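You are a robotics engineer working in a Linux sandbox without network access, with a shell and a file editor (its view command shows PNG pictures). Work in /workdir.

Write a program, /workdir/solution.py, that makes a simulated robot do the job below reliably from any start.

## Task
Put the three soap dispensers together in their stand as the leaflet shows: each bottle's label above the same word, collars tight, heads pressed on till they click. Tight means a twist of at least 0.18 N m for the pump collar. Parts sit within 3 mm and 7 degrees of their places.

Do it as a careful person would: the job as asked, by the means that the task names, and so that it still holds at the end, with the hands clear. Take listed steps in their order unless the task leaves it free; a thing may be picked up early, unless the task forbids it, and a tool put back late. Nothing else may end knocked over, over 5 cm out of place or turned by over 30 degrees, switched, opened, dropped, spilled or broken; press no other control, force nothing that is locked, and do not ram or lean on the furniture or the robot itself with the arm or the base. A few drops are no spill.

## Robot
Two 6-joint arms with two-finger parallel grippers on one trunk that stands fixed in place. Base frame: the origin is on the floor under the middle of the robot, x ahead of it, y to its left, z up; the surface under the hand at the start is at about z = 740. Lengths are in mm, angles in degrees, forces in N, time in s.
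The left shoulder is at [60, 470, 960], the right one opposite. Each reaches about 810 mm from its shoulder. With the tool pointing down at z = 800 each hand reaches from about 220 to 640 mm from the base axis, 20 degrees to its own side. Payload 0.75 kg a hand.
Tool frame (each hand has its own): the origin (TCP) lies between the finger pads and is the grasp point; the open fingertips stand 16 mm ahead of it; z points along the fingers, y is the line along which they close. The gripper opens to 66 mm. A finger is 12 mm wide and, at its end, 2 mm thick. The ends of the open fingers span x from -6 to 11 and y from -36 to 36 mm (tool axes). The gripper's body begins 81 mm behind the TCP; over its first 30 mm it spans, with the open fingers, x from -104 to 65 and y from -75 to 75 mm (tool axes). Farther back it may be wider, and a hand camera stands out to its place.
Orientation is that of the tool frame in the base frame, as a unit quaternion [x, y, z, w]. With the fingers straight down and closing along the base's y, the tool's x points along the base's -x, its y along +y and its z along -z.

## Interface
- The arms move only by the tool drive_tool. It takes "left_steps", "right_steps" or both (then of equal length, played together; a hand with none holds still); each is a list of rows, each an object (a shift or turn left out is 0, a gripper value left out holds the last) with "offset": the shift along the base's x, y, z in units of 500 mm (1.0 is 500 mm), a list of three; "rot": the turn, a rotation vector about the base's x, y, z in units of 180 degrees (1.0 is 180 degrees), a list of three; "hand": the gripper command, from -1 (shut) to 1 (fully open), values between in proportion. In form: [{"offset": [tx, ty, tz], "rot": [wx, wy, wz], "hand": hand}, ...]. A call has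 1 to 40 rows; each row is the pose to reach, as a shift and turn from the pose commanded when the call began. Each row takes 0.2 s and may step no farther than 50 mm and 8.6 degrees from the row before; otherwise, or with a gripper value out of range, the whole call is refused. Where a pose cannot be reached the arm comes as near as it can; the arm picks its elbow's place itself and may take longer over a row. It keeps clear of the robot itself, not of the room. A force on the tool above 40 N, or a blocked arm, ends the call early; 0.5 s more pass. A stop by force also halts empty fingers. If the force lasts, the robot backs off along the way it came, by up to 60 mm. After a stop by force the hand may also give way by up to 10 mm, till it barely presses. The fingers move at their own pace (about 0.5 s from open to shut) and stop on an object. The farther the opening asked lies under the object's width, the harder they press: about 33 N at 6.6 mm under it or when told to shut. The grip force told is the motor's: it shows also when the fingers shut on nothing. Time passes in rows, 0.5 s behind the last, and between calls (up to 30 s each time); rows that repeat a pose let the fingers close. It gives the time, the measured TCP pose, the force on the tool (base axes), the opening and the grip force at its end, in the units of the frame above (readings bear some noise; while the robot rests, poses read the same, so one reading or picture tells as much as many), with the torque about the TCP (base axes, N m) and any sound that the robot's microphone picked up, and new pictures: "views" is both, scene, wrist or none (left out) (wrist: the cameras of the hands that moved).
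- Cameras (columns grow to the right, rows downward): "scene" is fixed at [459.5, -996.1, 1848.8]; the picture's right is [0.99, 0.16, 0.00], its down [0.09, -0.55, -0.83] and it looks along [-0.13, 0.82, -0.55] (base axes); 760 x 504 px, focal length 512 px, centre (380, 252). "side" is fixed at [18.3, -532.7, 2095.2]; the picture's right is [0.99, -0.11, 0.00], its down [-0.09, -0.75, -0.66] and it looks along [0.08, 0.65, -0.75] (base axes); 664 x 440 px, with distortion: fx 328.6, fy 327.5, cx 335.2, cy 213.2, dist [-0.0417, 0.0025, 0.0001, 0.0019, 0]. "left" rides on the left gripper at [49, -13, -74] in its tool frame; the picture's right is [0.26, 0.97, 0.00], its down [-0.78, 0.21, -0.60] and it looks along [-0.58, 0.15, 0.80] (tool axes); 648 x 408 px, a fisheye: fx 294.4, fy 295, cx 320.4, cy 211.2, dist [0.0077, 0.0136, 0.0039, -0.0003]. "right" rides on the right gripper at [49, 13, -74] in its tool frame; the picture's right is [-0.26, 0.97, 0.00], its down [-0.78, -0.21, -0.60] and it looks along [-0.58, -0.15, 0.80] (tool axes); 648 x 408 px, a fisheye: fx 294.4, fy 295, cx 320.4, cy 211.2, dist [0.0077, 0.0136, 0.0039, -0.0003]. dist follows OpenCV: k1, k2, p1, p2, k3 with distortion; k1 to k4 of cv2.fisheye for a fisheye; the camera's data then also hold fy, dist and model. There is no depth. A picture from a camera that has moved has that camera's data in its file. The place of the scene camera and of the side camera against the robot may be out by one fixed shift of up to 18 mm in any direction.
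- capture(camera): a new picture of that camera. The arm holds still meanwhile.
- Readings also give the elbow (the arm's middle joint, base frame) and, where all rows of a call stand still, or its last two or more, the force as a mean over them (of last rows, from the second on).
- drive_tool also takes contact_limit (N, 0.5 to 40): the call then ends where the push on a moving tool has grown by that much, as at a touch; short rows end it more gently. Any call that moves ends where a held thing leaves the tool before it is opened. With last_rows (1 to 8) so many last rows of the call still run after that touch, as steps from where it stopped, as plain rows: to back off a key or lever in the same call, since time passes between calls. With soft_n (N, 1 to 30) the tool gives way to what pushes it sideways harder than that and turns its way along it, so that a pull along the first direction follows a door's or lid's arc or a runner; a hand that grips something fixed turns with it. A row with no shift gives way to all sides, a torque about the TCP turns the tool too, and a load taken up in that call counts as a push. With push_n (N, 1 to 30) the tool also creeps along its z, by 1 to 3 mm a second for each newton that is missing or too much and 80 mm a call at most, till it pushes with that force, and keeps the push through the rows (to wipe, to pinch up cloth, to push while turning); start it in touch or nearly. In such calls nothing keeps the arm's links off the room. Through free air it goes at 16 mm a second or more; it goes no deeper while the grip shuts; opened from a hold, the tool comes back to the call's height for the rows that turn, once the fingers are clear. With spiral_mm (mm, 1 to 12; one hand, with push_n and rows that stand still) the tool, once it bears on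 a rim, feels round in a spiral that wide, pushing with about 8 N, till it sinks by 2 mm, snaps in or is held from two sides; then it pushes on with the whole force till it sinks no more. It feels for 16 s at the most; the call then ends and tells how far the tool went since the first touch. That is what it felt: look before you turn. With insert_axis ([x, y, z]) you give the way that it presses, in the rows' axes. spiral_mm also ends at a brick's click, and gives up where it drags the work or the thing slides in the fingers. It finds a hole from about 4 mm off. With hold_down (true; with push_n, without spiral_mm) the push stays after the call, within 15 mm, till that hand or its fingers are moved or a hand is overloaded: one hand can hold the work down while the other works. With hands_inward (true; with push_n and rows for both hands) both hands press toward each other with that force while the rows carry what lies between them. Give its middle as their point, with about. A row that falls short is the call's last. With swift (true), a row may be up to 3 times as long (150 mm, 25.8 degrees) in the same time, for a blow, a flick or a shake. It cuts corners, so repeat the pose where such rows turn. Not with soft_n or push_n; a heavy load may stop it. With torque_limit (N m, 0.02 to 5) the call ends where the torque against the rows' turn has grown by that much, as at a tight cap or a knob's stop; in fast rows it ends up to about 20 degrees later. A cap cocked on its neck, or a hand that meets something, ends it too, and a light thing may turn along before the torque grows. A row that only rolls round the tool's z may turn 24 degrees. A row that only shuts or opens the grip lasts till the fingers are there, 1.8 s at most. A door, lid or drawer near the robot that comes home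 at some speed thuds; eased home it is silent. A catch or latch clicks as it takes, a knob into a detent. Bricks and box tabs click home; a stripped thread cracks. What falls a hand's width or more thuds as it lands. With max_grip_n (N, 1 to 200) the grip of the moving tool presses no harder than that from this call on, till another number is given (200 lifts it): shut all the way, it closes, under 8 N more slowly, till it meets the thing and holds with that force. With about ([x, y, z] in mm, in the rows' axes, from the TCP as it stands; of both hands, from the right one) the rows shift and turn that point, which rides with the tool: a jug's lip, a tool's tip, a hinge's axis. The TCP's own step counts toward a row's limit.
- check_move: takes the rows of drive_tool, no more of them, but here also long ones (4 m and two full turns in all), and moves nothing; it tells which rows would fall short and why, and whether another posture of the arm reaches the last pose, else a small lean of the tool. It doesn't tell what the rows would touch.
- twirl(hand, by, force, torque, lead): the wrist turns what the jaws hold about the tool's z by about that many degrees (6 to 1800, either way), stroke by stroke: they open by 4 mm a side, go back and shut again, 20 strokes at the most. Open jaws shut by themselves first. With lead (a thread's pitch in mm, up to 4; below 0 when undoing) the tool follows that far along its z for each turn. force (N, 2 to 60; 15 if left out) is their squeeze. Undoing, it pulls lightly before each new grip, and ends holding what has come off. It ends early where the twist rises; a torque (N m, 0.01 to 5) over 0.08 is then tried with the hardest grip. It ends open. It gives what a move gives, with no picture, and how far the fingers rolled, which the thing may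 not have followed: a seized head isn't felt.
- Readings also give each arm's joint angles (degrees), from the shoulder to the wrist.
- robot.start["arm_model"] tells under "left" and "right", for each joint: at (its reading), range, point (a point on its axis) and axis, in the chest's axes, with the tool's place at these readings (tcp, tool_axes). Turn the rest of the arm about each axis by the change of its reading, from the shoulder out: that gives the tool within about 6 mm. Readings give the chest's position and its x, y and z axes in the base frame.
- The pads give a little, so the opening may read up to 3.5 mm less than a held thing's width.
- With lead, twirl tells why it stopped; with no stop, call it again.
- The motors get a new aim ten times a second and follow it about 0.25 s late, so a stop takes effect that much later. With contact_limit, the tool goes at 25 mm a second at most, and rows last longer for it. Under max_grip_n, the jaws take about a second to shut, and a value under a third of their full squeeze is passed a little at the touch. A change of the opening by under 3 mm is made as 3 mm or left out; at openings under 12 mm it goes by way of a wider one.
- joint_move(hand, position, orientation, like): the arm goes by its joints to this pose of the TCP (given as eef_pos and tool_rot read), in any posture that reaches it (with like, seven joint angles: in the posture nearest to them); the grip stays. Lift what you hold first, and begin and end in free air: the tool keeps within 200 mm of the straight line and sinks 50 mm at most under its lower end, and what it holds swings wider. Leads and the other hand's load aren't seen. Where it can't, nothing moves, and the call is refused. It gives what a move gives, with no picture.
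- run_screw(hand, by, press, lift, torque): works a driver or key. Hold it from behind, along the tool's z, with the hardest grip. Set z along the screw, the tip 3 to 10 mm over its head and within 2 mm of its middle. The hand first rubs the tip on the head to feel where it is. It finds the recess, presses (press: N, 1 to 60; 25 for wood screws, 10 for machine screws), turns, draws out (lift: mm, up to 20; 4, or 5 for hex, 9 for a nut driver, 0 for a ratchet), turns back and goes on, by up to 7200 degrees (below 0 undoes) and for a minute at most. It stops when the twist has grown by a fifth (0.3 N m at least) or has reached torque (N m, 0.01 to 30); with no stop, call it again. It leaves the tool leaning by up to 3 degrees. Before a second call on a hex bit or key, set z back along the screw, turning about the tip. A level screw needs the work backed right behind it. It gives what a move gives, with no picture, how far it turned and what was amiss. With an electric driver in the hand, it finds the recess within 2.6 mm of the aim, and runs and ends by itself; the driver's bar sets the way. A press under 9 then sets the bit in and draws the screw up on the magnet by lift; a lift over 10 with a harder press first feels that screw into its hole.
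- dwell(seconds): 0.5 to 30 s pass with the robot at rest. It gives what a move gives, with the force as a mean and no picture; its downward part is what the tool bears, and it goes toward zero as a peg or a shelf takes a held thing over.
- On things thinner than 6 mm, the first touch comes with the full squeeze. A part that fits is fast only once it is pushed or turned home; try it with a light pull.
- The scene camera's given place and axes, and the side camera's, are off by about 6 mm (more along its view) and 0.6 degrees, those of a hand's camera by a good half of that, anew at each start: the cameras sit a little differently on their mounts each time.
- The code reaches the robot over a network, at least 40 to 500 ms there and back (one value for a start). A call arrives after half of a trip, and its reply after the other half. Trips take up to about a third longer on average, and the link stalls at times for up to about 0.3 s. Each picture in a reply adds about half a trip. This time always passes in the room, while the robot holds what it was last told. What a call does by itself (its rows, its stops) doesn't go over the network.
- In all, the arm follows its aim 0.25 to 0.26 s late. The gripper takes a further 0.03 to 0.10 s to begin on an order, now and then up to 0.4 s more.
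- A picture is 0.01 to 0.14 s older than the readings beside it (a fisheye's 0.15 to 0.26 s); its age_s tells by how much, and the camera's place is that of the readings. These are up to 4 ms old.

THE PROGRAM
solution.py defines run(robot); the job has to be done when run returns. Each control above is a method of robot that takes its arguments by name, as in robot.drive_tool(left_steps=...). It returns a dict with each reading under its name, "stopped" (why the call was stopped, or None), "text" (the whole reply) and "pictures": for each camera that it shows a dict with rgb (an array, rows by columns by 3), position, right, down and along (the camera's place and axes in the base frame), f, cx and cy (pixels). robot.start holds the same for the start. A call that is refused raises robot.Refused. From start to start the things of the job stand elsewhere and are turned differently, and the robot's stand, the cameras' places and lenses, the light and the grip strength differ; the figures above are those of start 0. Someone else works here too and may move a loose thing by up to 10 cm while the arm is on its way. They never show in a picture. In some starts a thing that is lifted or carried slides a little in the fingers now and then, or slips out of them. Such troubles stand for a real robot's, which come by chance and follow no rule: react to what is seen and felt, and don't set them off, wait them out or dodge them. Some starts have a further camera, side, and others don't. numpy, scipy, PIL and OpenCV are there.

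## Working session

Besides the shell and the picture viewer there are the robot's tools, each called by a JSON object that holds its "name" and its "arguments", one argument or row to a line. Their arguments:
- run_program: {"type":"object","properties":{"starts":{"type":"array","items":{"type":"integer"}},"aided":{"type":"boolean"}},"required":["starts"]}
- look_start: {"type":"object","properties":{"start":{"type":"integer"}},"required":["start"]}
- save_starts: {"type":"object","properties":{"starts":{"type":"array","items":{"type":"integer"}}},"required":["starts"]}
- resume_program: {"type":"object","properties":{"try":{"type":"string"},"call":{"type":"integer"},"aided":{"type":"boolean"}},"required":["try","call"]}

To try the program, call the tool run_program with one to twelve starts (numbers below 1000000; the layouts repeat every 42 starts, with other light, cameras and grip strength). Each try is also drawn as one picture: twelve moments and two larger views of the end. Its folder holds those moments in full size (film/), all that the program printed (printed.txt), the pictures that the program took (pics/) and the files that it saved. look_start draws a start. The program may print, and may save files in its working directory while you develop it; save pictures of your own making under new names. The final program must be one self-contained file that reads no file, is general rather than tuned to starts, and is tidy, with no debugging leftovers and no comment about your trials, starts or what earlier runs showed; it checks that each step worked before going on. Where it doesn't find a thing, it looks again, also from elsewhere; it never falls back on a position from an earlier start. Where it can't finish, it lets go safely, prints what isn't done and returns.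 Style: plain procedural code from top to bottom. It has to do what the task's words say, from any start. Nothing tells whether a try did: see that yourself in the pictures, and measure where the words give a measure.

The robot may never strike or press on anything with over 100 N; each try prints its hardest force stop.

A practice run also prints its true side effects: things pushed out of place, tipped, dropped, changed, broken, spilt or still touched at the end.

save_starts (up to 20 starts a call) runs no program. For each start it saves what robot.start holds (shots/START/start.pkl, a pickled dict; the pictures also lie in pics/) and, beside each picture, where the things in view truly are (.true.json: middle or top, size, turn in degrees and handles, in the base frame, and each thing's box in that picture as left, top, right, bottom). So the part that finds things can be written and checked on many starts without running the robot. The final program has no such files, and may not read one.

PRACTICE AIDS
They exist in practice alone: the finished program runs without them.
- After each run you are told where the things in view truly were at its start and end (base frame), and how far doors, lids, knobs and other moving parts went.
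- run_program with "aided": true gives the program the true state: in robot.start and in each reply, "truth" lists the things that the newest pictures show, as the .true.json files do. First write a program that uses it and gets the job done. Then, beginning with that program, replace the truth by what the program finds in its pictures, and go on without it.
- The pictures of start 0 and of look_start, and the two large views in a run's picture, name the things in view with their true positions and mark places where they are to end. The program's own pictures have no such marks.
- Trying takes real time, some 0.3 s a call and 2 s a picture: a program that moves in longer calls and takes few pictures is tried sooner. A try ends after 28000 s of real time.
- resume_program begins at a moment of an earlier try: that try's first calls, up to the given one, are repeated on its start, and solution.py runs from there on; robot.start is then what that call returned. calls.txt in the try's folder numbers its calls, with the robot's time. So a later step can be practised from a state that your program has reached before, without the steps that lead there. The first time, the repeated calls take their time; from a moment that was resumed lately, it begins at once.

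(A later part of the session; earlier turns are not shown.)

```bash
cd /workdir && cat src/c_camera.py src/d_shapes.py
```

```text
# ---------------------------------------------------------------- hand cameras and their calibration

# Corners of a finger (x, depth behind the pad, z in tool axes): at the tip, halfway up, at the knuckle, at the rail.
FINGER = np.array([[[-.83, -.12, 16], [8.45, 1.78, 16], [8.5, 0, 16], [-1, 2, 16]],
                   [[-17.57, 4.59, -30], [17.73, 21.69, -30], [20, 0, -30], [-12, 20, -30]],
                   [[-22, 5, -51], [32.5, 22, -51], [32, 3, -51], [-15, 22, -51]],
                   [[-12, 5, -62], [37, 22, -62], [36, 4, -62], [-12, 24, -62]],
                   [[-10, 5, -81], [28, 40, -81], [28, 5, -81], [-10, 40, -81]]])


def to_pixels(view, rays):
    """Fisheye projection of points in the camera's axes."""
    radius = np.hypot(rays[..., 0], rays[..., 1]) + 1e-9
    angle = np.arctan2(radius, rays[..., 2])
    k, a2 = view['dist'], angle * angle
    scale = angle * (1 + a2 * (k[0] + a2 * (k[1] + a2 * (k[2] + a2 * k[3])))) / radius
    return rays[..., :2] * scale[..., None] * view['focal'] + view['centre']


def to_rays(view, pixels):
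    xy = (pixels - view['centre']) / view['focal']
    bent = norm(xy) + 1e-9
    angle, k = bent, view['dist']
    for _ in range(6):
        a2 = angle * angle
        angle = bent / (1 + a2 * (k[0] + a2 * (k[1] + a2 * (k[2] + a2 * k[3]))))
    return np.concatenate([xy * (np.sin(angle) / bent)[..., None], np.cos(angle)[..., None]], -1)


def project(view, points):
    return to_pixels(view, (points - view['eye']) @ view['axes'])


def aim_view(view):
    """Where the camera truly stood, by the present calibration."""
    hand = view['hand']
    p, R = view['tool'] = forward(hand, view['q'] + S['offset'][hand])
    place, axes = S['mount'][hand]
    view['eye'] = p + R @ (place + S['shift'][hand])
    view['axes'] = R @ rot(S['lean'][hand]) @ axes
    view.pop('clear', None)


def keep_view(hand, picture):
    axes = Rotation.from_matrix(np.array([picture['right'], picture['down'], picture['along']]).T).as_matrix()
    p, R = forward(hand, S['q'][hand])
    if hand not in S['mount']:
        S['mount'][hand] = R.T @ (picture['position'] - p), R.T @ axes
    q = inverse(hand, p, axes @ S['mount'][hand][1].T)
    view = {'hand': hand, 'rgb': np.ascontiguousarray(picture['rgb'], np.uint8), 'gap': opening(hand),
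            'q': S['q'][hand] if q is None else q, 'dist': picture['dist'],
            'focal': np.array([picture['f'], picture['fy']]), 'centre': np.array([picture['cx'], picture['cy']])}
    aim_view(view)
    S['view'][hand] = view


def on_tool(view, points):
    return points @ view['tool'][1].T + view['tool'][0]


def clear_mask(view, margin):
    """1 where neither a finger nor the lens's rim is in the way."""
    hidden = np.zeros(view['rgb'].shape[:2], np.uint8)
    for side in (1, -1):
        corners = (FINGER + [0, view['gap'] / 2, 0]) * [1, side, 1]
        for low, high in zip(corners, corners[1:]):
            rings = np.linspace(low, high, 4)
            for pair in zip(rings, rings[1:]):
                pixels = project(view, on_tool(view, np.vstack(pair))).round().astype(np.int32)
                cv2.fillConvexPoly(hidden, cv2.convexHull(pixels), 1)
    rows, columns = np.indices(hidden.shape)
    hidden[np.hypot(columns - view['centre'][0], rows - view['centre'][1]) > 318] = 1
    return 1 - cv2.dilate(hidden, np.ones((2 * margin + 1, 2 * margin + 1), np.uint8))


def clear_map(view):
    if 'clear' not in view:
        view['clear'] = clear_mask(view, 3)
        view['clear'][[0, 1, 2, -3, -2, -1]] = view['clear'][:, [0, -1]] = 0
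    return view['clear']


def pixel_values(image, pixels):
    height, width = image.shape
    return image[np.clip(pixels[..., 1] + .5, 0, height - 1).astype(int),
                 np.clip(pixels[..., 0] + .5, 0, width - 1).astype(int)]


def is_clear(view, pixels):
    return pixel_values(clear_map(view), pixels) > 0


def sample(image, pixels):
    """The picture between its pixels, at a table of places."""
    pixels = pixels.astype(np.float32)
    return cv2.remap(image, pixels[..., 0], pixels[..., 1], cv2.INTER_LINEAR, borderMode=cv2.BORDER_REPLICATE)


def finger_misses(view, grey, span):
    """How far the fingers' outlines lie from where they are expected, and how the mount changes that."""
    lines = np.linspace(FINGER[0, :2], FINGER[1, :2], 15)[1:13].transpose(1, 0, 2) + [0, view['gap'] / 2, 0]
    points = on_tool(view, np.array([lines, lines * [1, -1, 1]]))
    pixels = project(view, points)
    normal = unit(np.gradient(pixels, axis=2))[..., ::-1] * [1, -1]
    normal *= np.sign(((pixels - pixels[:, ::-1]) * normal).sum((2, 3), keepdims=True))
    points, pixels, normal = points.reshape(-1, 3), pixels.reshape(-1, 2), normal.reshape(-1, 2)
    steps = np.arange(-span, span + .1, .25)
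    slope = ndimage.gaussian_filter1d(sample(grey, pixels[:, None] + steps[:, None] * normal[:, None]), 4, order=1)
    changes = [-np.broadcast_to(axis, points.shape) for axis in view['tool'][1].T]
    changes += [np.radians(np.cross(points - view['eye'], axis)) for axis in view['tool'][1].T]
    effect = np.array([((project(view, points + .1 * change) - pixels) * normal).sum(1) * 10 for change in changes])
    seen = slope.max(1) > 1.5
    return -steps[slope.argmax(1)][seen], effect.T[seen]


def matched_rays(views):
    """Rays to features that two pictures share."""
    sift = cv2.SIFT_create(nfeatures=1200, contrastThreshold=.015, enable_precise_upscale=True)
    rays, marks, found = [], [], []
    for view in views:
        keys, mark = sift.detectAndCompute(cv2.cvtColor(view['rgb'], cv2.COLOR_RGB2GRAY), 255 * clear_mask(view, 7))
        rays.append(to_rays(view, np.array([key.pt for key in keys]).reshape(-1, 2)))
        marks.append(np.sqrt(mark / mark.sum(1, keepdims=True)) if len(keys) > 10 else None)
    for i in range(len(views)):
        for j in range(i):
            if marks[i] is None or marks[j] is None:
                continue
            likeness = marks[i] @ marks[j].T
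            own, best = np.arange(len(likeness)), likeness.argmax(1)
            first, mutual = likeness[own, best], likeness.argmax(0)[best] == own
            likeness[own, best] = 0
            good = mutual & (1 - first < .55 * (1 - likeness.max(1)))
            if good.sum() >= 10:
                found.append((np.full(good.sum(), i), np.full(good.sum(), j), rays[i][good], rays[j][best[good]]))
    return [np.concatenate(column) for column in zip(*found)]


def calibrate(views, matches):
    """Joint offsets and camera mounts that make the shared rays meet."""
    first, second, rays_a, rays_b = matches
    prior = np.tile([1., .6, .6, 3.5, 2.5, 2.5, 3.5, 3.5, 3.5, .4, .4, .4], 2) ** -2.
    own = {hand: [view for view in views if view['hand'] == hand] for hand in HANDS}
    greys = {hand: np.mean([view['rgb'].mean(2, np.float32) for view in own[hand]], 0) for hand in HANDS}
    x = np.zeros(24)
    for width in (30, 20, 15, 10, 6, 4, 3, 2, 1.5, 1.2, 1, 1, .8, .7, .7, .7, None):
        for k, hand in enumerate(HANDS):
            S['offset'][hand], S['shift'][hand], S['lean'][hand] = np.split(x[12 * k:12 * k + 12], [6, 9])
        effect = np.zeros((len(views), 6, 24))
        for view, J in zip(views, effect):
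            aim_view(view)
            hand, k = view['hand'], 12 * HANDS.index(view['hand'])
            J[:, k:k + 6] = jacobian(hand, view['q'] + S['offset'][hand], view['eye'])
            J[:3, k + 6:k + 9] = J[3:, k + 9:k + 12] = view['tool'][1]
        eyes, axes = np.array([v['eye'] for v in views]), np.array([v['axes'] for v in views])
        a, b = np.einsum('nij,nj->ni', axes[first], rays_a), np.einsum('nij,nj->ni', axes[second], rays_b)
        base, normal = eyes[second] - eyes[first], np.cross(a, b)
        scale = 294 / np.sqrt(norm(np.cross(base, a)) ** 2 + norm(np.cross(base, b)) ** 2 + 400)
        miss = (normal * base).sum(1) * scale
        if width is None:
            return np.mean(abs(miss) < 1)
        turn_a, turn_b = np.radians(np.cross(a, np.cross(b, base))), np.radians(np.cross(b, np.cross(base, a)))
        G = (np.einsum('nk,nkm->nm', np.hstack([-normal, turn_a]), effect[first]) +
             np.einsum('nk,nkm->nm', np.hstack([normal, turn_b]), effect[second])) * scale[:, None]
        weight = .25 / (1 + (miss / width) ** 2) ** 2
        H, g = G.T @ (G * weight[:, None]) + np.diag(prior), G.T @ (weight * miss) + prior * x
        for k, hand in enumerate(HANDS if width < 2.5 else ()):
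            miss, G = finger_misses(own[hand][0], greys[hand], 5 * width ** 2 + 2)
            weight, mount = 6 / (1 + (miss / width ** 3) ** 2), slice(12 * k + 6, 12 * k + 12)
            H[mount, mount] += G.T @ (G * weight[:, None])
            g[mount] += G.T @ (weight * miss)
        x = x - np.linalg.solve(H, g)


# ---------------------------------------------------------------- shapes, and fitting their outlines to pictures

# A shape has rounds (radius, from z, to z) and bores about its z axis, blocks and pockets (middle, half sizes,
# corner radius). Its x axis is the way of the spout, the label or the stand's words.
PITCH = 90
SHAPES = {
    'seal': {'rounds': [(7.7, 0, 6.4), (12.1, 6.4, 9)], 'bores': [(6.3, 0, 9)]},
    'collar': {'rounds': [(17.1, 0, 18)], 'bores': [(6.5, 14.4, 18), (13.3, 0, 14.4)]},
    'spring': {'rounds': [(8.4, 0, 15.5)], 'bores': [(6.9, 0, 15.5)]},
    'head': {'rounds': [(11, 0, 13), (13, 13, 19.2), (11.1, 19.2, 21)], 'bores': [(4.5, 0, 10)],
             'blocks': [((24, 0, 16.1), (12.4, 3.9, 3.1), 1)]},
    'pump': {'rounds': [(2.4, -73.5, -25), (5.5, -25, 0), (11.8, 0, 1.8), (5.9, 1.8, 21), (3.8, 21, 30.5)]},
    'bottle': {'rounds': [(12.3, 88, 107)], 'bores': [(8.8, 60, 107)],
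               'blocks': [((0, 0, 44.8), (24.9, 24.9, 44.8), 4)]},
    'stand': {'blocks': [((0, 0, 17), (39.7, 134.8, 17), 1)],
              'pockets': [((0, k * PITCH, 23), (26.5, 26.5, 11), 0) for k in (-1, 0, 1)]},
    'rack': {'blocks': [((0, 0, 3), (45, 95, 3), 1), ((0, 0, 43), (18, 85, 43), 1)]},
    'board': {'blocks': [((0, 0, -6), (175, 440, 6), 1)]},
}


def skin_points(shape):
    """Points on the outer edges of each piece of a shape."""
    ring = np.array([rot_z(angle)[:, 0] for angle in range(0, 360, 30)])
    pieces = [np.vstack([r * ring + low * UP, r * ring + high * UP]) for r, low, high in shape.get('rounds', ())]
    return pieces + [box_points(*np.transpose([np.subtract(middle, half), np.add(middle, half)]), step=45)
                     for middle, half, _ in shape.get('blocks', ())]


def box_points(*ranges, step=20):
    grid = np.meshgrid(*[np.linspace(low, high, int((high - low) / step) + 2) for low, high in ranges])
    return np.stack(grid, -1).reshape(-1, 3)


def new_thing(kind, p, R, **more):
    pieces = skin_points(SHAPES[kind])
    skin = np.vstack(pieces)
    middle = np.array([0, 0, (skin[:, 2].min() + skin[:, 2].max()) / 2])
    return dict(kind=kind, shape=SHAPES[kind], p=np.array(p, float), R=R, pieces=pieces, skin=skin, middle=middle,
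                radius=norm(skin - middle).max(), spacing={'board': 12, 'stand': 5, 'rack': 5, 'bottle': 2.5}.get(kind, 1.5),
                pivot=10 * UP if kind == 'pump' else middle, **more)


def box_distance(excess):
    return norm(np.maximum(excess, 0)) + np.minimum(excess.max(-1), 0)


def distance(shape, points):
    """Signed distance of points, given in the shape's own axes."""
    radius, z = norm(points[..., :2]), points[..., 2]

    def to_round(r, low, high, extra=0):
        return box_distance(np.stack([radius - r, abs(z - (low + high) / 2) - (high - low) / 2 - extra], -1))
    solid = np.min([to_round(*part) for part in shape.get('rounds', ())] +
                   [box_distance(abs(points - middle) - half + corner) - corner
                    for middle, half, corner in shape.get('blocks', ())], 0)
    for bore in shape.get('bores', ()):
        solid = np.maximum(solid, -to_round(*bore, .6))
    for middle, half, _ in shape.get('pockets', ()):
        solid = np.maximum(solid, -box_distance(abs(points - middle) - half - [0, 0, .6]))
    return solid


def in_thing(thing, points):
    return (points - thing['p']) @ thing['R']


def on_thing(thing, points):
    return np.asarray(points, float) @ thing['R'].T + thing['p']


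def outline(shape, eye, spacing):
    """Points and tangents of the edges that face an eye, all in the shape's own axes."""
    points, tangents = [], []

    def add_line(a, b):
        count = int(norm(b - a) / spacing + .6)
        points.append(a + np.outer((np.arange(count) + .5) / max(count, 1), b - a))
        tangents.append(np.tile(unit(b - a), (count, 1)))
    rounds, bores = shape.get('rounds', []), shape.get('bores', [])
    for r, low, high in rounds + bores:
        angle = np.linspace(0, 2 * np.pi, int(2 * np.pi * r / spacing) + 4, endpoint=False)
        ring = np.stack([np.cos(angle), np.sin(angle), 0 * angle], 1)
        for z, out in ((low, -1), (high, 1)):
            rim = r * ring + z * UP
            if (r, low, high) in rounds:
                edge = distance(shape, rim + .8 * (ring + out * UP)) > .9
            else:
                edge = (distance(shape, rim + .5 * (ring + out * UP)) > -.2) & (abs(distance(shape, rim)) < .2)
            points.append(rim[edge])
            tangents.append(np.cross(UP, ring)[edge])
        if (r, low, high) in rounds and norm(eye[:2]) > r:
            for side in (1, -1):
                foot = rot_z(heading(eye) + side * np.degrees(np.arccos(r / norm(eye[:2]))))[:, 0] * r
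                add_line(foot + low * UP, foot + high * UP)
    for middle, half, corner in shape.get('blocks', []) + shape.get('pockets', []):
        for along, u, v in (np.roll(np.eye(3), k, 0) for k in range(3)):
            for a, b in ((u, v), (u, -v), (-u, v), (-u, -v)):
                core = middle + (a + b) * (np.array(half) - corner)
                facing = [(eye - core) @ face > corner for face in (a, b)]
                normal = unit(a + b)
                if facing[0] != facing[1]:
                    normal = unit(np.cross(along, eye - core))
                    normal *= np.sign(normal @ (a + b))
                if corner < 2 and (corner or (a + b)[2] > 0) or facing[0] != facing[1] and corner:
                    reach = along * (np.array(half) - corner)
                    add_line(core + corner * normal - reach, core + corner * normal + reach)
    points, tangents = np.vstack(points), np.vstack(tangents)
    toward = unit(eye - points)[:, None] * np.r_[0, .7:20:1.3, np.geomspace(21, 120, 14)][:, None]
    seen = distance(shape, points[:, None] + toward).min(1) > -.25
    return points[seen], tangents[seen]


def seen_outline(thing, view, covers=()):
    """A thing's edges in a picture: points, pixels and the edges' directions there (as doubled angles)."""
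    eye = in_thing(thing, view['eye'])
    points, tangents = outline(thing['shape'], eye, thing['spacing'] * max(1, norm(eye) / 200))
    points, tangents = on_thing(thing, points), tangents @ thing['R'].T
    pixels = project(view, points)
    way = unit(project(view, points + .1 * tangents) - pixels)
    seen = is_clear(view, pixels)
    line = np.linspace(middle_of(thing), view['eye'], 30)
    for cover in covers:
        if distance(cover['shape'], in_thing(cover, line)).min() < thing['radius'] + 8 and len(points):
            sight = np.linspace(points + 2 * unit(view['eye'] - points), view['eye'], 50)
            seen &= distance(cover['shape'], in_thing(cover, sight)).min(0) > 1.5
    doubled = np.stack([way[:, 1] ** 2 - way[:, 0] ** 2, -2 * way[:, 0] * way[:, 1]], 1)
    return points[seen], pixels[seen], doubled[seen]


def edge_strength(view, pixels, doubled, blur):
    """0 to 1: how plainly the picture has an edge of the right direction at each pixel."""
    size, flat = view['rgb'].shape[1::-1], pixels.reshape(-1, 2)
    low = np.clip(flat.min(0) - 3 * blur - 3, 0, np.subtract(size, 8)).astype(int)
    high = np.clip(flat.max(0) + 3 * blur + 4, low + 8, size).astype(int)
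    patch = cv2.GaussianBlur(view['rgb'][low[1]:high[1], low[0]:high[0]].astype(np.float32), (0, 0), blur)
    gx, gy = cv2.Sobel(patch, -1, 1, 0, scale=1 / 8), cv2.Sobel(patch, -1, 0, 1, scale=1 / 8)
    gain = (blur ** 2 + .6) / (cv2.blur(patch.mean(2), (15, 15)) + 30) ** 2
    field = np.dstack([(gx * gx - gy * gy).sum(2) * gain, 2 * (gx * gy).sum(2) * gain]).astype(np.float32)
    strength = np.sqrt(np.maximum((sample(field, pixels - low) * doubled).sum(-1), 0))
    return strength / (strength + .08)


def fit(thing, views, spread, covers=(), rounds=7, axes=np.eye(3)):
    """Shift and turn a thing till its outline lies on the pictures' edges.

    The spread (mm and degrees, along and about the axes) is how far it may be off. Returns a copy with the mean strength of those edges as its score."""
    thing, spread = dict(thing), np.array(spread, float)
    random, cover, moved = np.random.default_rng(0), np.diag(spread ** 2), np.zeros(6)
    for step in range(rounds + 1):
        if step in (0, 2, 4):
            edges = [(view, *seen_outline(thing, view, covers)) for view in views]
            edges = [(view, in_thing(thing, points), doubled) for view, points, _, doubled in edges if len(points) > 5]
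        if not edges:
            return dict(thing, score=0., count=0)
        tries = random.multivariate_normal(np.zeros(6), cover, 1 if step == rounds else 240 if step else 700)
        tries[0] = 0
        total, count = 0, 0
        pivot = on_thing(thing, thing['pivot'])
        for view, local, doubled in edges:
            points = on_thing(thing, local)
            pixels = project(view, points)
            changes = [np.broadcast_to(axis, points.shape) for axis in axes.T]
            changes += [np.radians(np.cross(axis, points - pivot)) for axis in axes.T]
            effect = np.array([project(view, points + change) - pixels for change in changes])
            shifts = (tries @ effect.reshape(6, -1)).reshape(len(tries), -1, 2)
            blur = np.clip(.3 * shifts.std(0).mean(), .7, 3.5)
            total = total + edge_strength(view, pixels + shifts, doubled, blur).sum(1)
            count += len(points)
        if step == rounds:
            return dict(thing, score=float(total[0] / count), count=count)
        merit = total / count - .004 * (((moved + tries) / (spread + 1e-6)) ** 2).sum(1)
        best = tries[np.argsort(-merit)[:14]]
        change = best[:4].mean(0) if step else best[0]
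        cover = .8 * (best - change).T @ (best - change) / len(best) + .1 * cover
        moved += change
        turn = rot(axes @ change[3:])
        thing['R'], thing['p'] = turn @ thing['R'], pivot + axes @ change[:3] + turn @ (thing['p'] - pivot)
```

```bash
cd /workdir && cat src/g_find.py; cat exp/p1.py; cat tools/calls.py
```

```text
# ---------------------------------------------------------------- finding things by their colours

# Logarithms of red over green, of blue over green and of brightness, all against the board's wood.
PALETTE = {'wood': (0, 0, -.1), 'table': (-.29, .35, 0), 'grey': (-.11, .2, -.2), 'black': (-.08, .17, -1.2),
           'brown': (.17, -.06, -.85), 'red': (.62, .07, -.9), 'blue': (-.5, .66, -.55), 'green': (-.58, -.3, -.3),
           'orange': (.43, -.6, -.4)}
COLOURS = ('blue', 'green', 'orange')
SMALL = ('seal', 'pump', 'collar', 'spring', 'head')
CELL = 2.5
AREA = np.stack(np.meshgrid(np.arange(170, 760, CELL), np.arange(-680, 860, CELL), [0.], indexing='ij'), -1)[:, :, 0]


def learn_wood(views):
    """The wood's colour in each hand's camera."""
    middle = box_points((340, 460), (-200, 450), (752, 752), step=8)
    for hand in HANDS:
        seen = [(view, project(view, middle)) for view in views if view['hand'] == hand]
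        S['wood'][hand] = np.median(np.vstack([sample(view['rgb'], pixels[None])[0][is_clear(view, pixels)]
                                               for view, pixels in seen]), 0)


def colour_map(view):
    """For each pixel, the nearest colour's place in the palette."""
    if 'colours' not in view:
        soft = cv2.GaussianBlur(view['rgb'].astype(np.float32), (0, 0), .8)
        logs = np.log((soft + 8) / (S['wood'][view['hand']] + 8)) @ [[1, 0, 0], [-1, -1, .2], [0, 1, 0]]
        palette = np.array(list(PALETTE.values())) * [1, 1, .2]
        view['colours'] = (logs @ palette.T - (palette ** 2).sum(1) / 2).argmax(2).astype(np.uint8)
    return view['colours']


def coloured(places, names):
    return np.isin(places, [list(PALETTE).index(name) for name in names])


def paint(image, thing, view, corner=(0, 0)):
    for piece in thing['pieces']:
        pixels = (project(view, on_thing(thing, piece)) - corner) * 4
        cv2.fillConvexPoly(image, cv2.convexHull(pixels.round().astype(np.int32)), 1, shift=2)
    return image


def open_map(view, known):
    """The colours where neither the fingers nor known things are in the way, and -1 elsewhere."""
    hidden = np.zeros(view['rgb'].shape[:2], np.uint8)
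    for thing in known:
        if (on_thing(thing, thing['skin']) - view['eye']).dot(view['axes'][:, 2]).min() > -20:
            paint(hidden, thing, view)
    return np.where(clear_map(view) > cv2.dilate(hidden, np.ones((5, 5))), colour_map(view).astype(np.int8), -1)


def votes(views, points, known=()):
    """For each colour, the share of the pictures that show it at these points; near ones count most."""
    flat = points.reshape(-1, 3).astype(np.float32)
    tally = np.zeros((len(PALETTE) + 1, len(flat)), np.float32)
    for view in views:
        weight = (62500 / np.maximum(((flat - view['eye'].astype(np.float32)) ** 2).sum(1), 62500)) ** 1.5
        near = np.flatnonzero(weight > .08)
        tally[pixel_values(open_map(view, known), project(view, flat[near])), near] += weight[near]
    return dict(zip(PALETTE, (tally[:-1] / (tally[:-1].sum(0) + .15)).reshape(-1, *points.shape[:-1])))


def find_box(merit, half, yaws, level):
    """Place and axes of the rectangle that has the most merit inside it and the least around it."""
    size, best = max(merit.shape) + 100, (-np.inf,)
    for yaw in yaws:
        to_map = cv2.getRotationMatrix2D((size / 2, size / 2), yaw, 1)
        to_map[:, 2] += (np.array(merit.shape[::-1]) - size) / 2
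        turned = cv2.warpAffine(merit.astype(np.float32), to_map, (size, size), flags=cv2.WARP_INVERSE_MAP + 1)
        inner, outer = (cv2.boxFilter(turned, -1, [int(h / CELL + rim) * 2 + 1 for h in half[::-1]], normalize=False)
                        for rim in (0, 4))
        _, most, _, place = cv2.minMaxLoc(2 * inner - outer)
        if most > best[0]:
            best = most, AREA[0, 0] + [*(to_map @ [*place, 1])[::-1] * CELL, level], rot_z(yaw)
    return best[1:]


def best_views(views, point, known=(), count=5):
    """The nearest pictures that show a point."""
    def remoteness(view):
        sight = np.linspace(point, view['eye'], 40)[2:]
        hidden = not is_clear(view, project(view, point)) or from_things(sight, known) < 0
        return norm(view['eye'] - point) + 1000 * hidden
    ranked = sorted((remoteness(view), k) for k, view in enumerate(views))
    return [views[k] for far, k in ranked[:count] if far < 700]


def find_board(views):
    """The board, and the part of the area that the table takes up."""
    seen = votes(views, AREA + 748 * UP)
    p, R = find_box(seen['wood'] - .5, SHAPES['board']['blocks'][0][1][:2], np.arange(-8, 8.1, .5), 752)
    S['board'] = fit(new_thing('board', p, R), views, [3, 3, 3, 0, 0, .3])
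    table = ndimage.binary_opening(seen['table'] > .6, iterations=2) & (inside_board(AREA) > -350)
    corners = cv2.convexHull(np.argwhere(table | (inside_board(AREA) > -20))[:, ::-1].astype(np.int32))
    S['table'] = ndimage.binary_erosion(cv2.fillConvexPoly(np.zeros(table.shape), corners, 1), iterations=2)


def find_leaflets(views, matches):
    """The leaning plane on which most of the features behind the board lie."""
    first, second, rays_a, rays_b = matches
    eyes, axes = np.array([view['eye'] for view in views]), np.array([view['axes'] for view in views])
    a, b = np.einsum('nij,nj->ni', axes[first], rays_a), np.einsum('nij,nj->ni', axes[second], rays_b)
    base, normal = eyes[second] - eyes[first], np.cross(a, b)
    points = eyes[first] + a * ((np.cross(base, b) * normal).sum(1) / (norm(normal) ** 2 + 1e-9))[:, None]
    points = points[(norm(normal) > .15) & (abs((unit(normal) * base).sum(1)) < 2) & (points[:, 2] > 770)]
    back = on_thing(S['board'], [175, 0, -BOARD_THICKNESS])
    planes = [(back + [offset, 0, 0], rot_z(yaw) @ rot_y(-60) @ UP)
              for offset in range(10, 110, 2) for yaw in np.arange(-6, 6.1, .5)]
    S['leaflets'] = max(planes, key=lambda plane: np.exp(-((points - plane[0]) @ plane[1] / 3) ** 2).sum())
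    S['table'] &= from_leaflets(AREA + back[2] * UP) > 3


def over_table(points):
    return pixel_values(S['table'], ((points - AREA[0, 0]) / CELL)[..., 1::-1])


def find_stand(views, known):
    """The stand, with its x axis toward the words, and the colour of each pocket's word."""
    level = S['board']['p'][2]
    seen = votes(views, AREA + (level + 18) * UP, known)
    merit = (seen['grey'] + seen['black'] - .3) * S['table']
    stand = new_thing('stand', *find_box(merit, (40, 135), range(-90, 90, 2), level))
    stand = fit(stand, best_views(views, middle_of(stand), known, 7), [4, 4, 1.5, 0, 0, 1.5], known)
    tags = np.array([box_points((32, 35), (k * PITCH - 15, k * PITCH + 15), (34, 34), step=3) for k in (-1, 0, 1)])
    sides = []
    for turned in (stand, dict(stand, R=stand['R'] @ rot_z(180))):
        seen = votes(views, on_thing(turned, tags), known)
        sides += [dict(turned, colours=order, words=np.mean([seen[name][k].mean() for k, name in enumerate(order)]))
                  for order in itertools.permutations(COLOURS)]
    stand = max(sides, key=lambda side: side['words'])
    return [stand] if stand['score'] > .35 and stand['words'] > .15 else []


def find_rack(views, known):
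    level = S['board']['p'][2]
    merit = (votes(views, AREA + (level + 4) * UP, known)['brown'] - .3) * (inside_board(AREA) > -25)
    rack = new_thing('rack', *find_box(merit, (45, 95), range(-90, 90, 2), level))
    rack = fit(rack, best_views(views, middle_of(rack), known, 7), [5, 4, 1, 0, 0, 2], known)
    return [rack] if rack['score'] > .25 else []


def find_racked_pumps(views, known):
    pumps = []
    for rack in of_kind('rack', known):
        for hole in on_thing(rack, [[0, -55, 86], [0, 0, 86], [0, 55, 86]]):
            if all(norm(pump['p'] - hole) > 20 for pump in of_kind('pump', known)):
                pumps.append(fit(new_thing('pump', hole, np.eye(3)), best_views(views, hole + 15 * UP),
                                 [2.5, 2.5, 1.5, 0, 0, 0], known))
    return [pump for pump in pumps if pump['score'] > .4][:3 - len(of_kind('pump', known))]


def at_rest(thing, spot, R):
    """A copy of a thing, turned so and resting on the ground with its middle over a spot."""
    thing = dict(thing, R=R, p=spot - R @ thing['middle'])
    skin = on_thing(thing, thing['skin'])
    return dict(thing, p=thing['p'] + (ground_under(skin, -3) - skin[:, 2]).max() * UP)


def overlap(thing, windows):
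    """How well a thing's silhouette matches the patches of its colour, from 0 to 1."""
    both, either = 0, 1
    for view, corner, shown, open_ in windows:
        drawn = (paint(np.zeros(shown.shape, np.uint8), thing, view, corner) > 0) & open_
        both, either = both + (drawn & shown).sum(), either + (drawn | shown).sum()
    return both / either


def windows_round(middle, radius, views, known, names):
    """In each picture, the filled patches of some colours about a place. Grey ones count only before the table."""
    windows = []
    for view in views:
        scale = 294 / norm(view['eye'] - middle)
        low, high = (np.maximum(project(view, middle) + side * scale * radius, 0).astype(int) for side in (-1, 1))
        places = open_map(view, known)[low[1]:high[1], low[0]:high[0]]
        if min(places.shape) > 4:
            open_ = places >= 0
            if 'grey' in names:
                rays = to_rays(view, np.indices(places.shape)[::-1].transpose(1, 2, 0) + low) @ view['axes'].T
                drop = view['eye'][2] - S['board']['p'][2] + BOARD_THICKNESS
                open_ &= over_table(view['eye'] + rays * drop / np.maximum(-rays[..., 2:], .01))
            shown = (coloured(places, names) & open_).astype(np.uint8)
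            for way, size in ((cv2.MORPH_CLOSE, 3 * scale), (cv2.MORPH_OPEN, 2 * scale)):
                shown = cv2.morphologyEx(shown, way, np.ones([int(size / 2) * 2 + 3] * 2))
                shown = ndimage.binary_fill_holes(shown).astype(np.uint8)
            windows.append((view, low, (shown > 0) & open_, open_))
    return windows


def match_silhouette(thing, spot, tilt, windows):
    """Resting poses near a spot, leaning by about so much, whose silhouettes match: one for either way round."""
    spins = {'bottle': range(0, 90, 18), 'head': range(0, 360, 24)}.get(thing['kind'], [0])
    lean, random = bool(tilt % 180), np.random.default_rng(0)
    guesses = [at_rest(thing, spot, rot_z(yaw) @ rot_y(tilt) @ rot_z(spin))
               for yaw in range(0, 360 if lean else 1, 20) for spin in spins[::1 + 2 * lean]]
    poses = []
    for _ in range(1 + lean):
        best = max((dict(guess, match=overlap(guess, windows)) for guess in guesses), key=lambda guess: guess['match'])
        for size in np.geomspace(.3, .03, 110 if lean else 40):
            turn = rot(random.normal(0, 70 * size, 3) * [lean, lean, 1])
            guess = at_rest(thing, middle_of(best) + random.normal(0, size * thing['radius'] / 2, 3), turn @ best['R'])
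            guess['match'] = overlap(guess, windows)
            best = max(best, guess, key=lambda pose: pose['match'])
        poses.append(dict(best, spread=[2.5, 2.5, 1.5 + lean, 5 * lean, 5 * lean, 4]))
        axis, middle = best['R'][:, 2], middle_of(best)
        guesses = [at_rest(thing, middle + shift * axis, rot(180 * about) @ best['R'])
                   for shift in np.linspace(-.3, .3, 5) * thing['radius'] for about in (UP, best['R'][:, 0])]
    return poses


def match_edges(thing, spot, tilt, views):
    """The same for shiny things, which have no silhouette of their own colour."""
    lean = bool(tilt % 180)
    slant = 9 * bool(tilt % 90)
    poses = [fit(at_rest(thing, spot, rot_z(yaw) @ rot_y(tilt)), views[:2], [5, 5, 1 + slant / 3, slant, slant, 14 * lean], rounds=3)
             for yaw in range(0, 360 if lean else 1, 45)]
    return [dict(pose, match=pose['score'] + .25, spread=[2, 2, 1.5, slant / 2, slant / 2, 5 * lean])
            for pose in sorted(poses, key=lambda pose: -pose['score'])[:2]]


def darkness(thing, views):
    """The share of black in a thing's silhouette."""
    places = [colour_map(view)[paint(np.zeros_like(clear_map(view)), thing, view) & clear_map(view) > 0] for view in views]
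    return coloured(np.concatenate([[0], *places]), ['black']).mean()


def find_pose(kinds, spot, views, known, names, tilts):
    """Of some kinds of thing, leaning by one of the tilts, what best explains the pictures at a spot."""
    big = 'bottle' in kinds
    middle = spot + (ground_under(spot) + (40 if big else 9)) * UP
    views, best = best_views(views, middle, known), {'merit': 0, 'score': 0}
    windows = windows_round(middle, 85 if big else 60 if 'pump' in kinds else 32, views, known, names)
    dark = darkness(at_rest(new_thing('spring', spot, np.eye(3)), spot, np.eye(3)), views)
    for kind in kinds:
        if not big and (dark < .1 if kind == 'head' else dark > .5):
            continue
        thing, guesses = new_thing(kind, spot, np.eye(3)), []
        for tilt in [tilt for tilt in tilts if kind != 'spring' or tilt <= 90]:
            if kind in ('collar', 'spring') and len(tilts) > 2:
                guesses += match_edges(thing, spot, tilt, views)
            else:
                guesses += match_silhouette(thing, spot, tilt, windows)
        guesses.sort(key=lambda pose: -pose['match'])
        for guess in guesses[:5]:
            if guess['match'] > max(.25, guesses[0]['match'] - .15):
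                guess = fit(guess, views, guess['spread'], known)
                guess['merit'] = guess['score'] + .2 * overlap(guess, windows) - .04 * (guess['spread'][3] > 0)
                if big or (darkness(guess, views) > .3) == (kind == 'head'):
                    best = max(best, dict(guess, views=views), key=lambda pose: pose['merit'])
    return best


def peaks(merit, blur, least, count):
    smooth = cv2.GaussianBlur(merit, (0, 0), blur / CELL)
    tops = (smooth == ndimage.maximum_filter(smooth, int(4 * blur / CELL) + 1)) & (smooth > least)
    order = np.argsort(-smooth[tops])[:count]
    return AREA[tops][order], smooth[tops][order]


def read_label(bottle, views):
    """Add what pictures show of the four faces, and turn the bottle's x axis to the likeliest label."""
    patch, frame = box_points((25, 25), (-13, 13), (42, 70), step=5), box_points((25, 25), (-13, 13), (14, 26), step=5)
    evidence = np.array(bottle.get('label', np.zeros(4)))
    for face in range(4):
        turned = dict(bottle, R=bottle['R'] @ rot_z(90 * face))
        for view in views:
            facing = unit(view['eye'] - on_thing(turned, [25, 0, 55])) @ turned['R'][:, 0]
            if facing > .15:
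                inner, outer = (pixel_values(open_map(view, ()), project(view, on_thing(turned, points)))
                                for points in (patch, frame))
                white = coloured(inner, ('grey', 'table', 'wood')).mean() * coloured(outer, [bottle['colour']]).mean()
                evidence[face] += facing * (white ** 2 - coloured(inner, [bottle['colour']]).mean() ** 2)
    face = evidence.argmax()
    bottle.update(R=bottle['R'] @ rot_z(90 * face), label=np.roll(evidence, -face))


def label_known(bottle):
    return bottle['label'][0] - bottle['label'][1:].max() > .15


def bottle_spots(views, known):
    """For each missing bottle, where its colour shows most."""
    level = S['board']['p'][2]
    wanted = [colour for colour in COLOURS if all(thing.get('colour') != colour for thing in known)]
    seen = [votes(views, AREA + (level + height) * UP, known) for height in (12, 35, 60) if wanted]
    in_front = from_leaflets(AREA + (level + 60) * UP) > 0
    return [(spot, colour) for colour in wanted
            for spot in peaks(np.mean([layer[colour] ** 3 for layer in seen], 0) * in_front, 15, .1, 1)[0]]


def small_spots(views, known):
    """Where small parts may lie, the plainest first, with their colours and kinds. Long streaks don't count."""
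    inside, level, spots = inside_board(AREA), S['board']['p'][2], []
    high, low = (votes(views, AREA + (level + height) * UP, known) for height in (7, -5))
    high['grey'] += high['table'] * (inside > 8)
    high['red'] *= 1.5
    for names, kinds in ((('red',), ['seal']), (('grey', 'black'), ['collar', 'head', 'spring', 'pump'])):
        merit = np.maximum(sum(high[name] for name in names) * (inside > -12), sum(low[name] for name in names) * (inside < 3))
        streaks = np.maximum(ndimage.median_filter(merit, (1, 41)), ndimage.median_filter(merit, (61, 1)))
        merit = (merit ** 2 - streaks ** 2) * S['table']
        spots += [(height, spot, names + ('table',) * int(len(names) > 1 and inside_board(spot) > 35), kinds)
                  for spot, height in zip(*peaks(merit, 5.5, .05, 5 * len(kinds)))]
    return sorted(spots, key=lambda spot: -spot[0])
def dv(t): return '%s %s s%.2f'%(say(t),truth_of(t),t.get('score',0))
def pl(p): return 'inf' if p['cost']==np.inf else '%s cost %.0f grip %.0f/%.0f'%(p['hand'],p['cost'],heading(-p['grip'][:,0]),tilt_of(-p['grip'])*np.sign(-p['grip'][2,0]+1e-9))
_fit=fit
def fit(t,views,spread,*a,**k):
    import sys
    r=_fit(t,views,spread,*a,**k); who=sys._getframe(1).f_code.co_name
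    if who=='<genexpr>': who=sys._getframe(2).f_code.co_name
    if who in('pick','look_at_load','look_at_seat','inspect','set_down','tighten','pull','check_stack'):
        log('   ',who,t['kind'],'d',(r['p']-t['p']).round(1),rotvec(r['R']@t['R'].T).round(1),'s%.2f/%d'%(r['score'],r['count']),truth_of(r) or '')
        S['robot'].note('fit',(who,bare(t),bare(r),[v['hand'] for v in views],spread))
    return r
traced('fit_part',before=lambda t,k,p:log('FIT',dv(t),'pocket',k,pl(p),'cpu %.0f'%_tm.process_time()))
traced('relay',before=lambda t,p:log('RELAY',dv(t),pl(p),'to',p['p'].round(),'lean %.0f'%tilt_of(p['R']),'cpu %.0f'%_tm.process_time()))
traced('pull',before=lambda w:log('PULL',dv(w[0]),'to',say(w[-1])))
traced('plan_pull',lambda r,w:log('   ',pl(r),r['contact'],r['count']))
traced('haul',lambda r,h,p,R,f:log('    haul',(place_of(h,STAND_CONTACT)-p).round(1),rotvec(pose(h)[1]@R.T).round(1),f.round(),opening(h)))
traced('tighten',before=lambda s:log('TIGHTEN',dv(s[3])))
traced('turn_collar',lambda r,h,c,a,s,**k:log('    turn %.0f'%c['turned'],'twist %.2f'%twist_felt(h),opening(h),(place_of(h,np.array([0,0,16.]))-c['p']).round(1),'STOP' if r else ''))
traced('carry_to',lambda r,h,p,R,level=0.,speed=10,within=0.:log('    carry %.0f'%p[2],(place_of(h,on_thing(S['held'][h]['hold'],level*UP))-p-level*R[:,2]).round(1)))
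traced('is_gripping',lambda r,h,w:log('    grip',opening(h),r))
traced('put_back',before=lambda h:log('PUT BACK',h))
traced('look_again',before=lambda:log('LOOK AGAIN',S['lost']))
traced('bear_down',lambda r,h,f,*a,**k:log('    press',f,place_of(h)[2].round(1)))
traced('look_for_label',lambda r,b:log('    label',b['colour'],b['label'].round(2)))
_print=print
def print(*a): _print(*a); log('##',*a)
_run=run
def run(robot):
    try: _run(Logged(robot))
    finally: scene('end')
    if S['robot'].truth: final_report()
def final_report():
    st=of_kind('stand')
    if st and any(S['stacks']):
        for k in (-1,1): look_round(on_thing(st[0],[0,45*k,110]),1,130)
        for h in HANDS: park(h)
exec(open('/workdir/tools/h.py').read())
L=[l for l in load(sys.argv[1]) if l[1]!='note']; a,b=int(sys.argv[2]),int(sys.argv[3]); cmd={}
for l in L:
    o=l[3]
    for h in HANDS:
        p,R=np.array(o[h+'_eef_pos']),Rotation.from_quat(o[h+'_tool_rot']).as_matrix(); rows=l[2].get(h+'_steps')
        if l[0]==0: cmd[h]=p,R
        if rows:
            cmd[h]=(p,R) if o['stopped'] else (cmd[h][0]+500*np.array(rows[-1]['offset']),rot(180*np.array(rows[-1]['rot']))@cmd[h][1])
            if a<=l[0]<=b:
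                q,qc=inverse(h,p,R),inverse(h,*cmd[h])
                print(l[0],h[0],len(rows),p,'c-m',(cmd[h][0]-p).round(1),rotvec(cmd[h][1]@R.T).round(1),'q',None if q is None else q.round(),'F',np.round(o[h+'_ft_force']),o[h+'_opening'],[x[:70] for x in o['text'].splitlines() if not x.startswith(('left_','right_','clock','chest','left joints','right joints','stops so far'))] or '')
print('real %.0f s'%(L[-1][4]-L[0][4]))
```

```bash
cd /workdir && ls runs/016_start1047; cat exp/dev.py tools/devlog.py tools/build.sh; python tools/calls.py runs/016_start1047 246 275 | cut -c1-260
```

```text
calls.txt
dev.txt
film
film.png
log.pkl
pics
printed.txt
solution.py
KIND={'seal':'seal','collar':'collar','spring':'spring','head':'head','soap':'pump','bottle':'bottle','stand':'stand','board':'rack'}
def log(*a):
    with open('dev.txt','a') as f: f.write(' '.join(map(str,['%d %.0fs'%(S['robot'].n,S['reply']['clock']),*a]))+'\n')
def extra(o): return [l[:150] for l in o['text'].splitlines() if not l.startswith(('left_','right_','clock','chest','left joints','right joints','stops so far'))]
def bare(t): return {k:v for k,v in t.items() if k not in('views','on','shape','pieces','skin')}
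def truth_of(t):
    c=[u for u in S['robot'].truth or [] if 'leaflet' not in u['name'] and [v for n,v in KIND.items() if n in u['name']][:1]==[t['kind']]]
    if not c: return None
    u=min(c,key=lambda u:norm(u['centre']-middle_of(t))); return 'T',[int(x) for x in u['centre'][:2]],u['yaw'],u['tilt'] or 0,u['foot_top_z']
def say(t): return '%s%s %s yaw %.0f tilt %.0f'%(t['kind'],t.get('colour','')[:1],t['p'].round(1),heading(t['R'][:,0]),tilt_of(t['R'])) if 'kind' in t else '-'
def scene(tag): S['robot'].note(tag,dict({k:S[k] for k in ('offset','shift','lean','mount','board','leaflets','table','wood')},things=[bare(t) for t in S['things']]))
def traced(name,after=None,before=None):
    f=globals()[name]
    def g(*a,**k):
        if before: before(*a,**k)
        r=f(*a,**k)
        if after: after(r,*a,**k)
        return r
    globals()[name]=g
traced('find_pose',lambda r,kinds,spot,views,known,names,tilts:(log('pose',spot[:2],kinds,len(tilts),say(r),'merit %.2f score %.2f'%(r['merit'],r.get('score',0))),S['robot'].note('pose',(kinds,spot,names,tilts,bare(r),[bare(t) for t in known]))))
traced('look_round',lambda r,p,*a,**k:log('looked',p,[(v['hand'],int(norm(v['eye']-p))) for v in r]))
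traced('play',lambda r,aims,gaps,**k:extra(r) and log('  !',extra(r)))
traced('search',lambda r,v:(log('searched',len(S['things']),'cpu %.0f'%_tm.process_time()),scene('scene')))
traced('find_leaflets',lambda r,*a:(scene('cal'),log('room cpu %.0f'%_tm.process_time())))
import pickle as _pk, time as _tm
np.set_printoptions(precision=2,suppress=True,linewidth=200)
class Logged:
    def __init__(s,robot):
        s.r=robot; s.Refused=robot.Refused; s.start=robot.start; s.f=open('log.pkl','wb'); s.n=0; s.truth=robot.start.get('truth'); s.put('start',{},robot.start); s.last=robot.start
    def put(s,name,kw,o):
        d={k:v for k,v in o.items() if k not in('pictures',)}
        d['pictures']={c:{k:v for k,v in p.items() if k!='rgb'} for c,p in o.get('pictures',{}).items()}
        _pk.dump((s.n,name,kw,d,_tm.time(),_tm.process_time()),s.f); s.f.flush()
    def note(s,tag,data):
        _pk.dump((s.n,'note',tag,data,_tm.time(),_tm.process_time()),s.f); s.f.flush()
    def __getattr__(s,name):
        def f(**kw):
            o=getattr(s.r,name)(**kw); s.n+=1; s.put(name,kw,o)
            if 'truth' in o: s.truth=o['truth']
            s.last=o
            return o
        return f
#!/bin/bash
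# usage: build.sh expfile
cd /workdir; cat src/*.py tools/devlog.py exp/dev.py "$@" > solution.py; python -m py_compile solution.py && wc -l solution.py
246 r 7 [ 336.4 -139.6  886. ] c-m [ 2.4  3.3 -0.7] [ 0.1 -1.7  0.3] q [ 48.  20.  97.   5.  62. -25.] F [-1. -2. -1.] 53.9 
247 r 2 [ 336.9 -137.9  884.1] c-m [-0.2  1.3 -3.8] [-0.2 -1.5 -0.1] q [ 48.  20.  97.   5.  61. -25.] F [4. 4. 3.] 53.9 
248 r 2 [ 336.9 -137.9  883.7] c-m [ 0.8  2.4 -2.6] [-0.1 -1.6 -0.2] q [ 48.  20.  97.   4.  61. -25.] F [-1. -0. -1.] 53.9 
249 r 3 [ 336.7 -137.7  883.7] c-m [ 1.5  2.  -1. ] [-0.2 -1.5 -0.1] q [ 48.  20.  97.   4.  61. -25.] F [-1. -1.  0.] 31.9 
250 r 4 [ 336.8 -137.9  883.7] c-m [ 1.4  2.2 -1. ] [-0.2 -1.4 -0.2] q [ 48.  20.  97.   4.  61. -19.] F [1. 0. 0.] 31.9 
251 r 36 [ 337.1 -139.   883.5] c-m [0. 0. 0.] [0. 0. 0.] q [48. 20. 97.  4. 61. 17.] F [-1. -2. -0.] 31.9 ['stopped in row 20 (right hand): the torque grew by the amount asked; t']
252 r 2 [ 337.  -138.9  883.5] c-m [ 0.1 -0.1  0. ] [ 0.   0.2 -1.4] q [48. 20. 97.  4. 61. 18.] F [ 0. -0.  1.] 31.9 
253 r 2 [ 336.8 -138.7  883.4] c-m [ 0.3 -0.3  0.1] [ 0.1  0.4 -2.5] q [49. 20. 97.  4. 61. 19.] F [3. 3. 2.] 31.9 
254 r 4 [ 337.6 -138.1  885.4] c-m [1.4 2.  7.2] [ 0.8 -0.6 -0. ] q [49. 20. 97.  4. 61. 19.] F [ 4.  6. -3.] 53.9 
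255 r 1 [ 336.5 -137.8  885.5] c-m [2.5 1.7 7.1] [ 0.7 -0.8 -0.1] q [49. 20. 97.  4. 61. -0.] F [-2. -0. -6.] 53.9 
256 r 5 [ 338.3 -134.2  930.2] c-m [0.7 0.3 9.9] [ 0.7 -1.  -0. ] q [48. 16. 93.  4. 67. -1.] F [ 1.  0. -6.] 66.0 
257 r 14 [ 278.5 -457.3 1012.8] c-m [-3.2 -3.9 -5.7] [-0.   0.7 -0.6] q [ -1. -28. 126.   4.  80.   9.] F [7. 0. 3.] 66.0 
258 l 21 [383.9 386.  818.4] c-m [ 0.1 -2.4 -5. ] [ 0.5 -0.8 -0. ] q [  9.  12. 127.  15.  38. -84.] F [2. 1. 4.] 66.0 
259 l 7 [382.3 385.2 772.9] c-m [ 0.8 -2.3 -3.8] [ 0.4 -0.9 -0. ] q [  9.  20. 128.  19.  30. -89.] F [ 1. -0.  5.] 48.0 
260 l 2 [380.7 385.2 771.4] c-m [ 2.5 -1.7 -2.4] [ 0.6 -1.4  0.5] q [  9.  20. 128.  19.  30. -89.] F [-2. -0.  2.] 31.9 
261 l 23 [340.8 -62.5 935.6] c-m [-1.8 -3.1  1.1] [-0.1 -0.8  0.5] q [63. 48. 40. -3. 81.  4.] F [-4.  9.  0.] 31.9 
262 l 3 [334.7 -51.2 936.8] c-m [-2.1 -3.6 18.8] [-1.8 -1.5  0.6] q [63. 44. 46. -3. 79.  4.] F [ 11. -23.   2.] 31.9 
263 l 5 [333.9 -52.  912.2] c-m [-0.7 -2.9 11.5] [-0.8 -1.   0.5] q [63. 44. 51. -3. 74.  4.] F [ 4. -8.  0.] 31.9 
264 l 3 [332.6 -52.2 899.4] c-m [-0.2 -2.1  0.1] [ 0.1 -0.8  0.3] q [63. 45. 52. -3. 72.  4.] F [-3.  4.  2.] 31.9 
265 l 2 [333.8 -52.5 900.1] c-m [ 0.  -3.7  7.5] [-0.4 -0.9  0.4] q [63. 45. 52. -3. 73.  4.] F [-7. 13. -4.] 31.9 
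266 l 2 [333.5 -52.  901.2] c-m [-0.2 -4.7  8.8] [-0.6 -0.7  0.4] q [63. 45. 52. -3. 73.  4.] F [-6. 12. -3.] 31.9 
267 l 2 [334.5 -53.8 905.4] c-m [ 0.2 -3.2  4.8] [-0.4 -0.7  0.4] q [63. 45. 51. -3. 73.  4.] F [-8. 15. -2.] 31.9 
268 l 2 [333.9 -53.  902.9] c-m [ 0.4 -0.9  2.1] [ 0.  -0.5  0.5] q [63. 45. 51. -3. 73.  4.] F [ 1. -2.  2.] 31.9 
269 l 5 [333.  -51.7 886.4] c-m [ 1.7 -2.7 10.5] [-0.9 -0.9  0.6] q [63. 45. 54. -3. 70.  4.] F [  5. -12.   1.] 31.9 
270 l 2 [333.1 -50.9 886.4] c-m [ 1.9 -3.1 10.4] [-0.7 -1.2  0.5] q [63. 45. 55. -3. 69.  4.] F [-1.  3. -2.] 38.8 
271 l 5 [333.  -50.9 924. ] c-m [ 2.2 -3.7 22. ] [-1.8 -1.8  0.4] q [63. 44. 49. -3. 76.  4.] F [ 3. -5. -5.] 65.7 
272 l 21 [ 277.9  475.2 1001.8] c-m [-2.1  1.1 -1.4] [0.5 0.1 0.4] q [  1. -26. 127.  -3.  79.  11.] F [ 7. -0.  2.] 65.7 
273 r 17 [334.7 -44.4 931.8] c-m [-2.1 -2.5 -3.3] [-0.7  0.  -0.3] q [55. 31. 70.  5. 77. -1.] F [2. 2. 4.] 66.0 
274 r 7 [334.3 -46.3 895.3] c-m [-1.5 -1.3 -4.8] [-0.9  0.2 -0.2] q [55. 32. 75.  5. 71. -1.] F [2. 2. 4.] 53.9 
275 r 6 [332.6 -47.7 890.6] c-m [ 0.2  0.1 -0.1] [ 0.8 -2.   0. ] q [  55.   34.   73.    6.   74. -116.] F [ -9. -11.  -1.] 53.9 
real 2331 s
```

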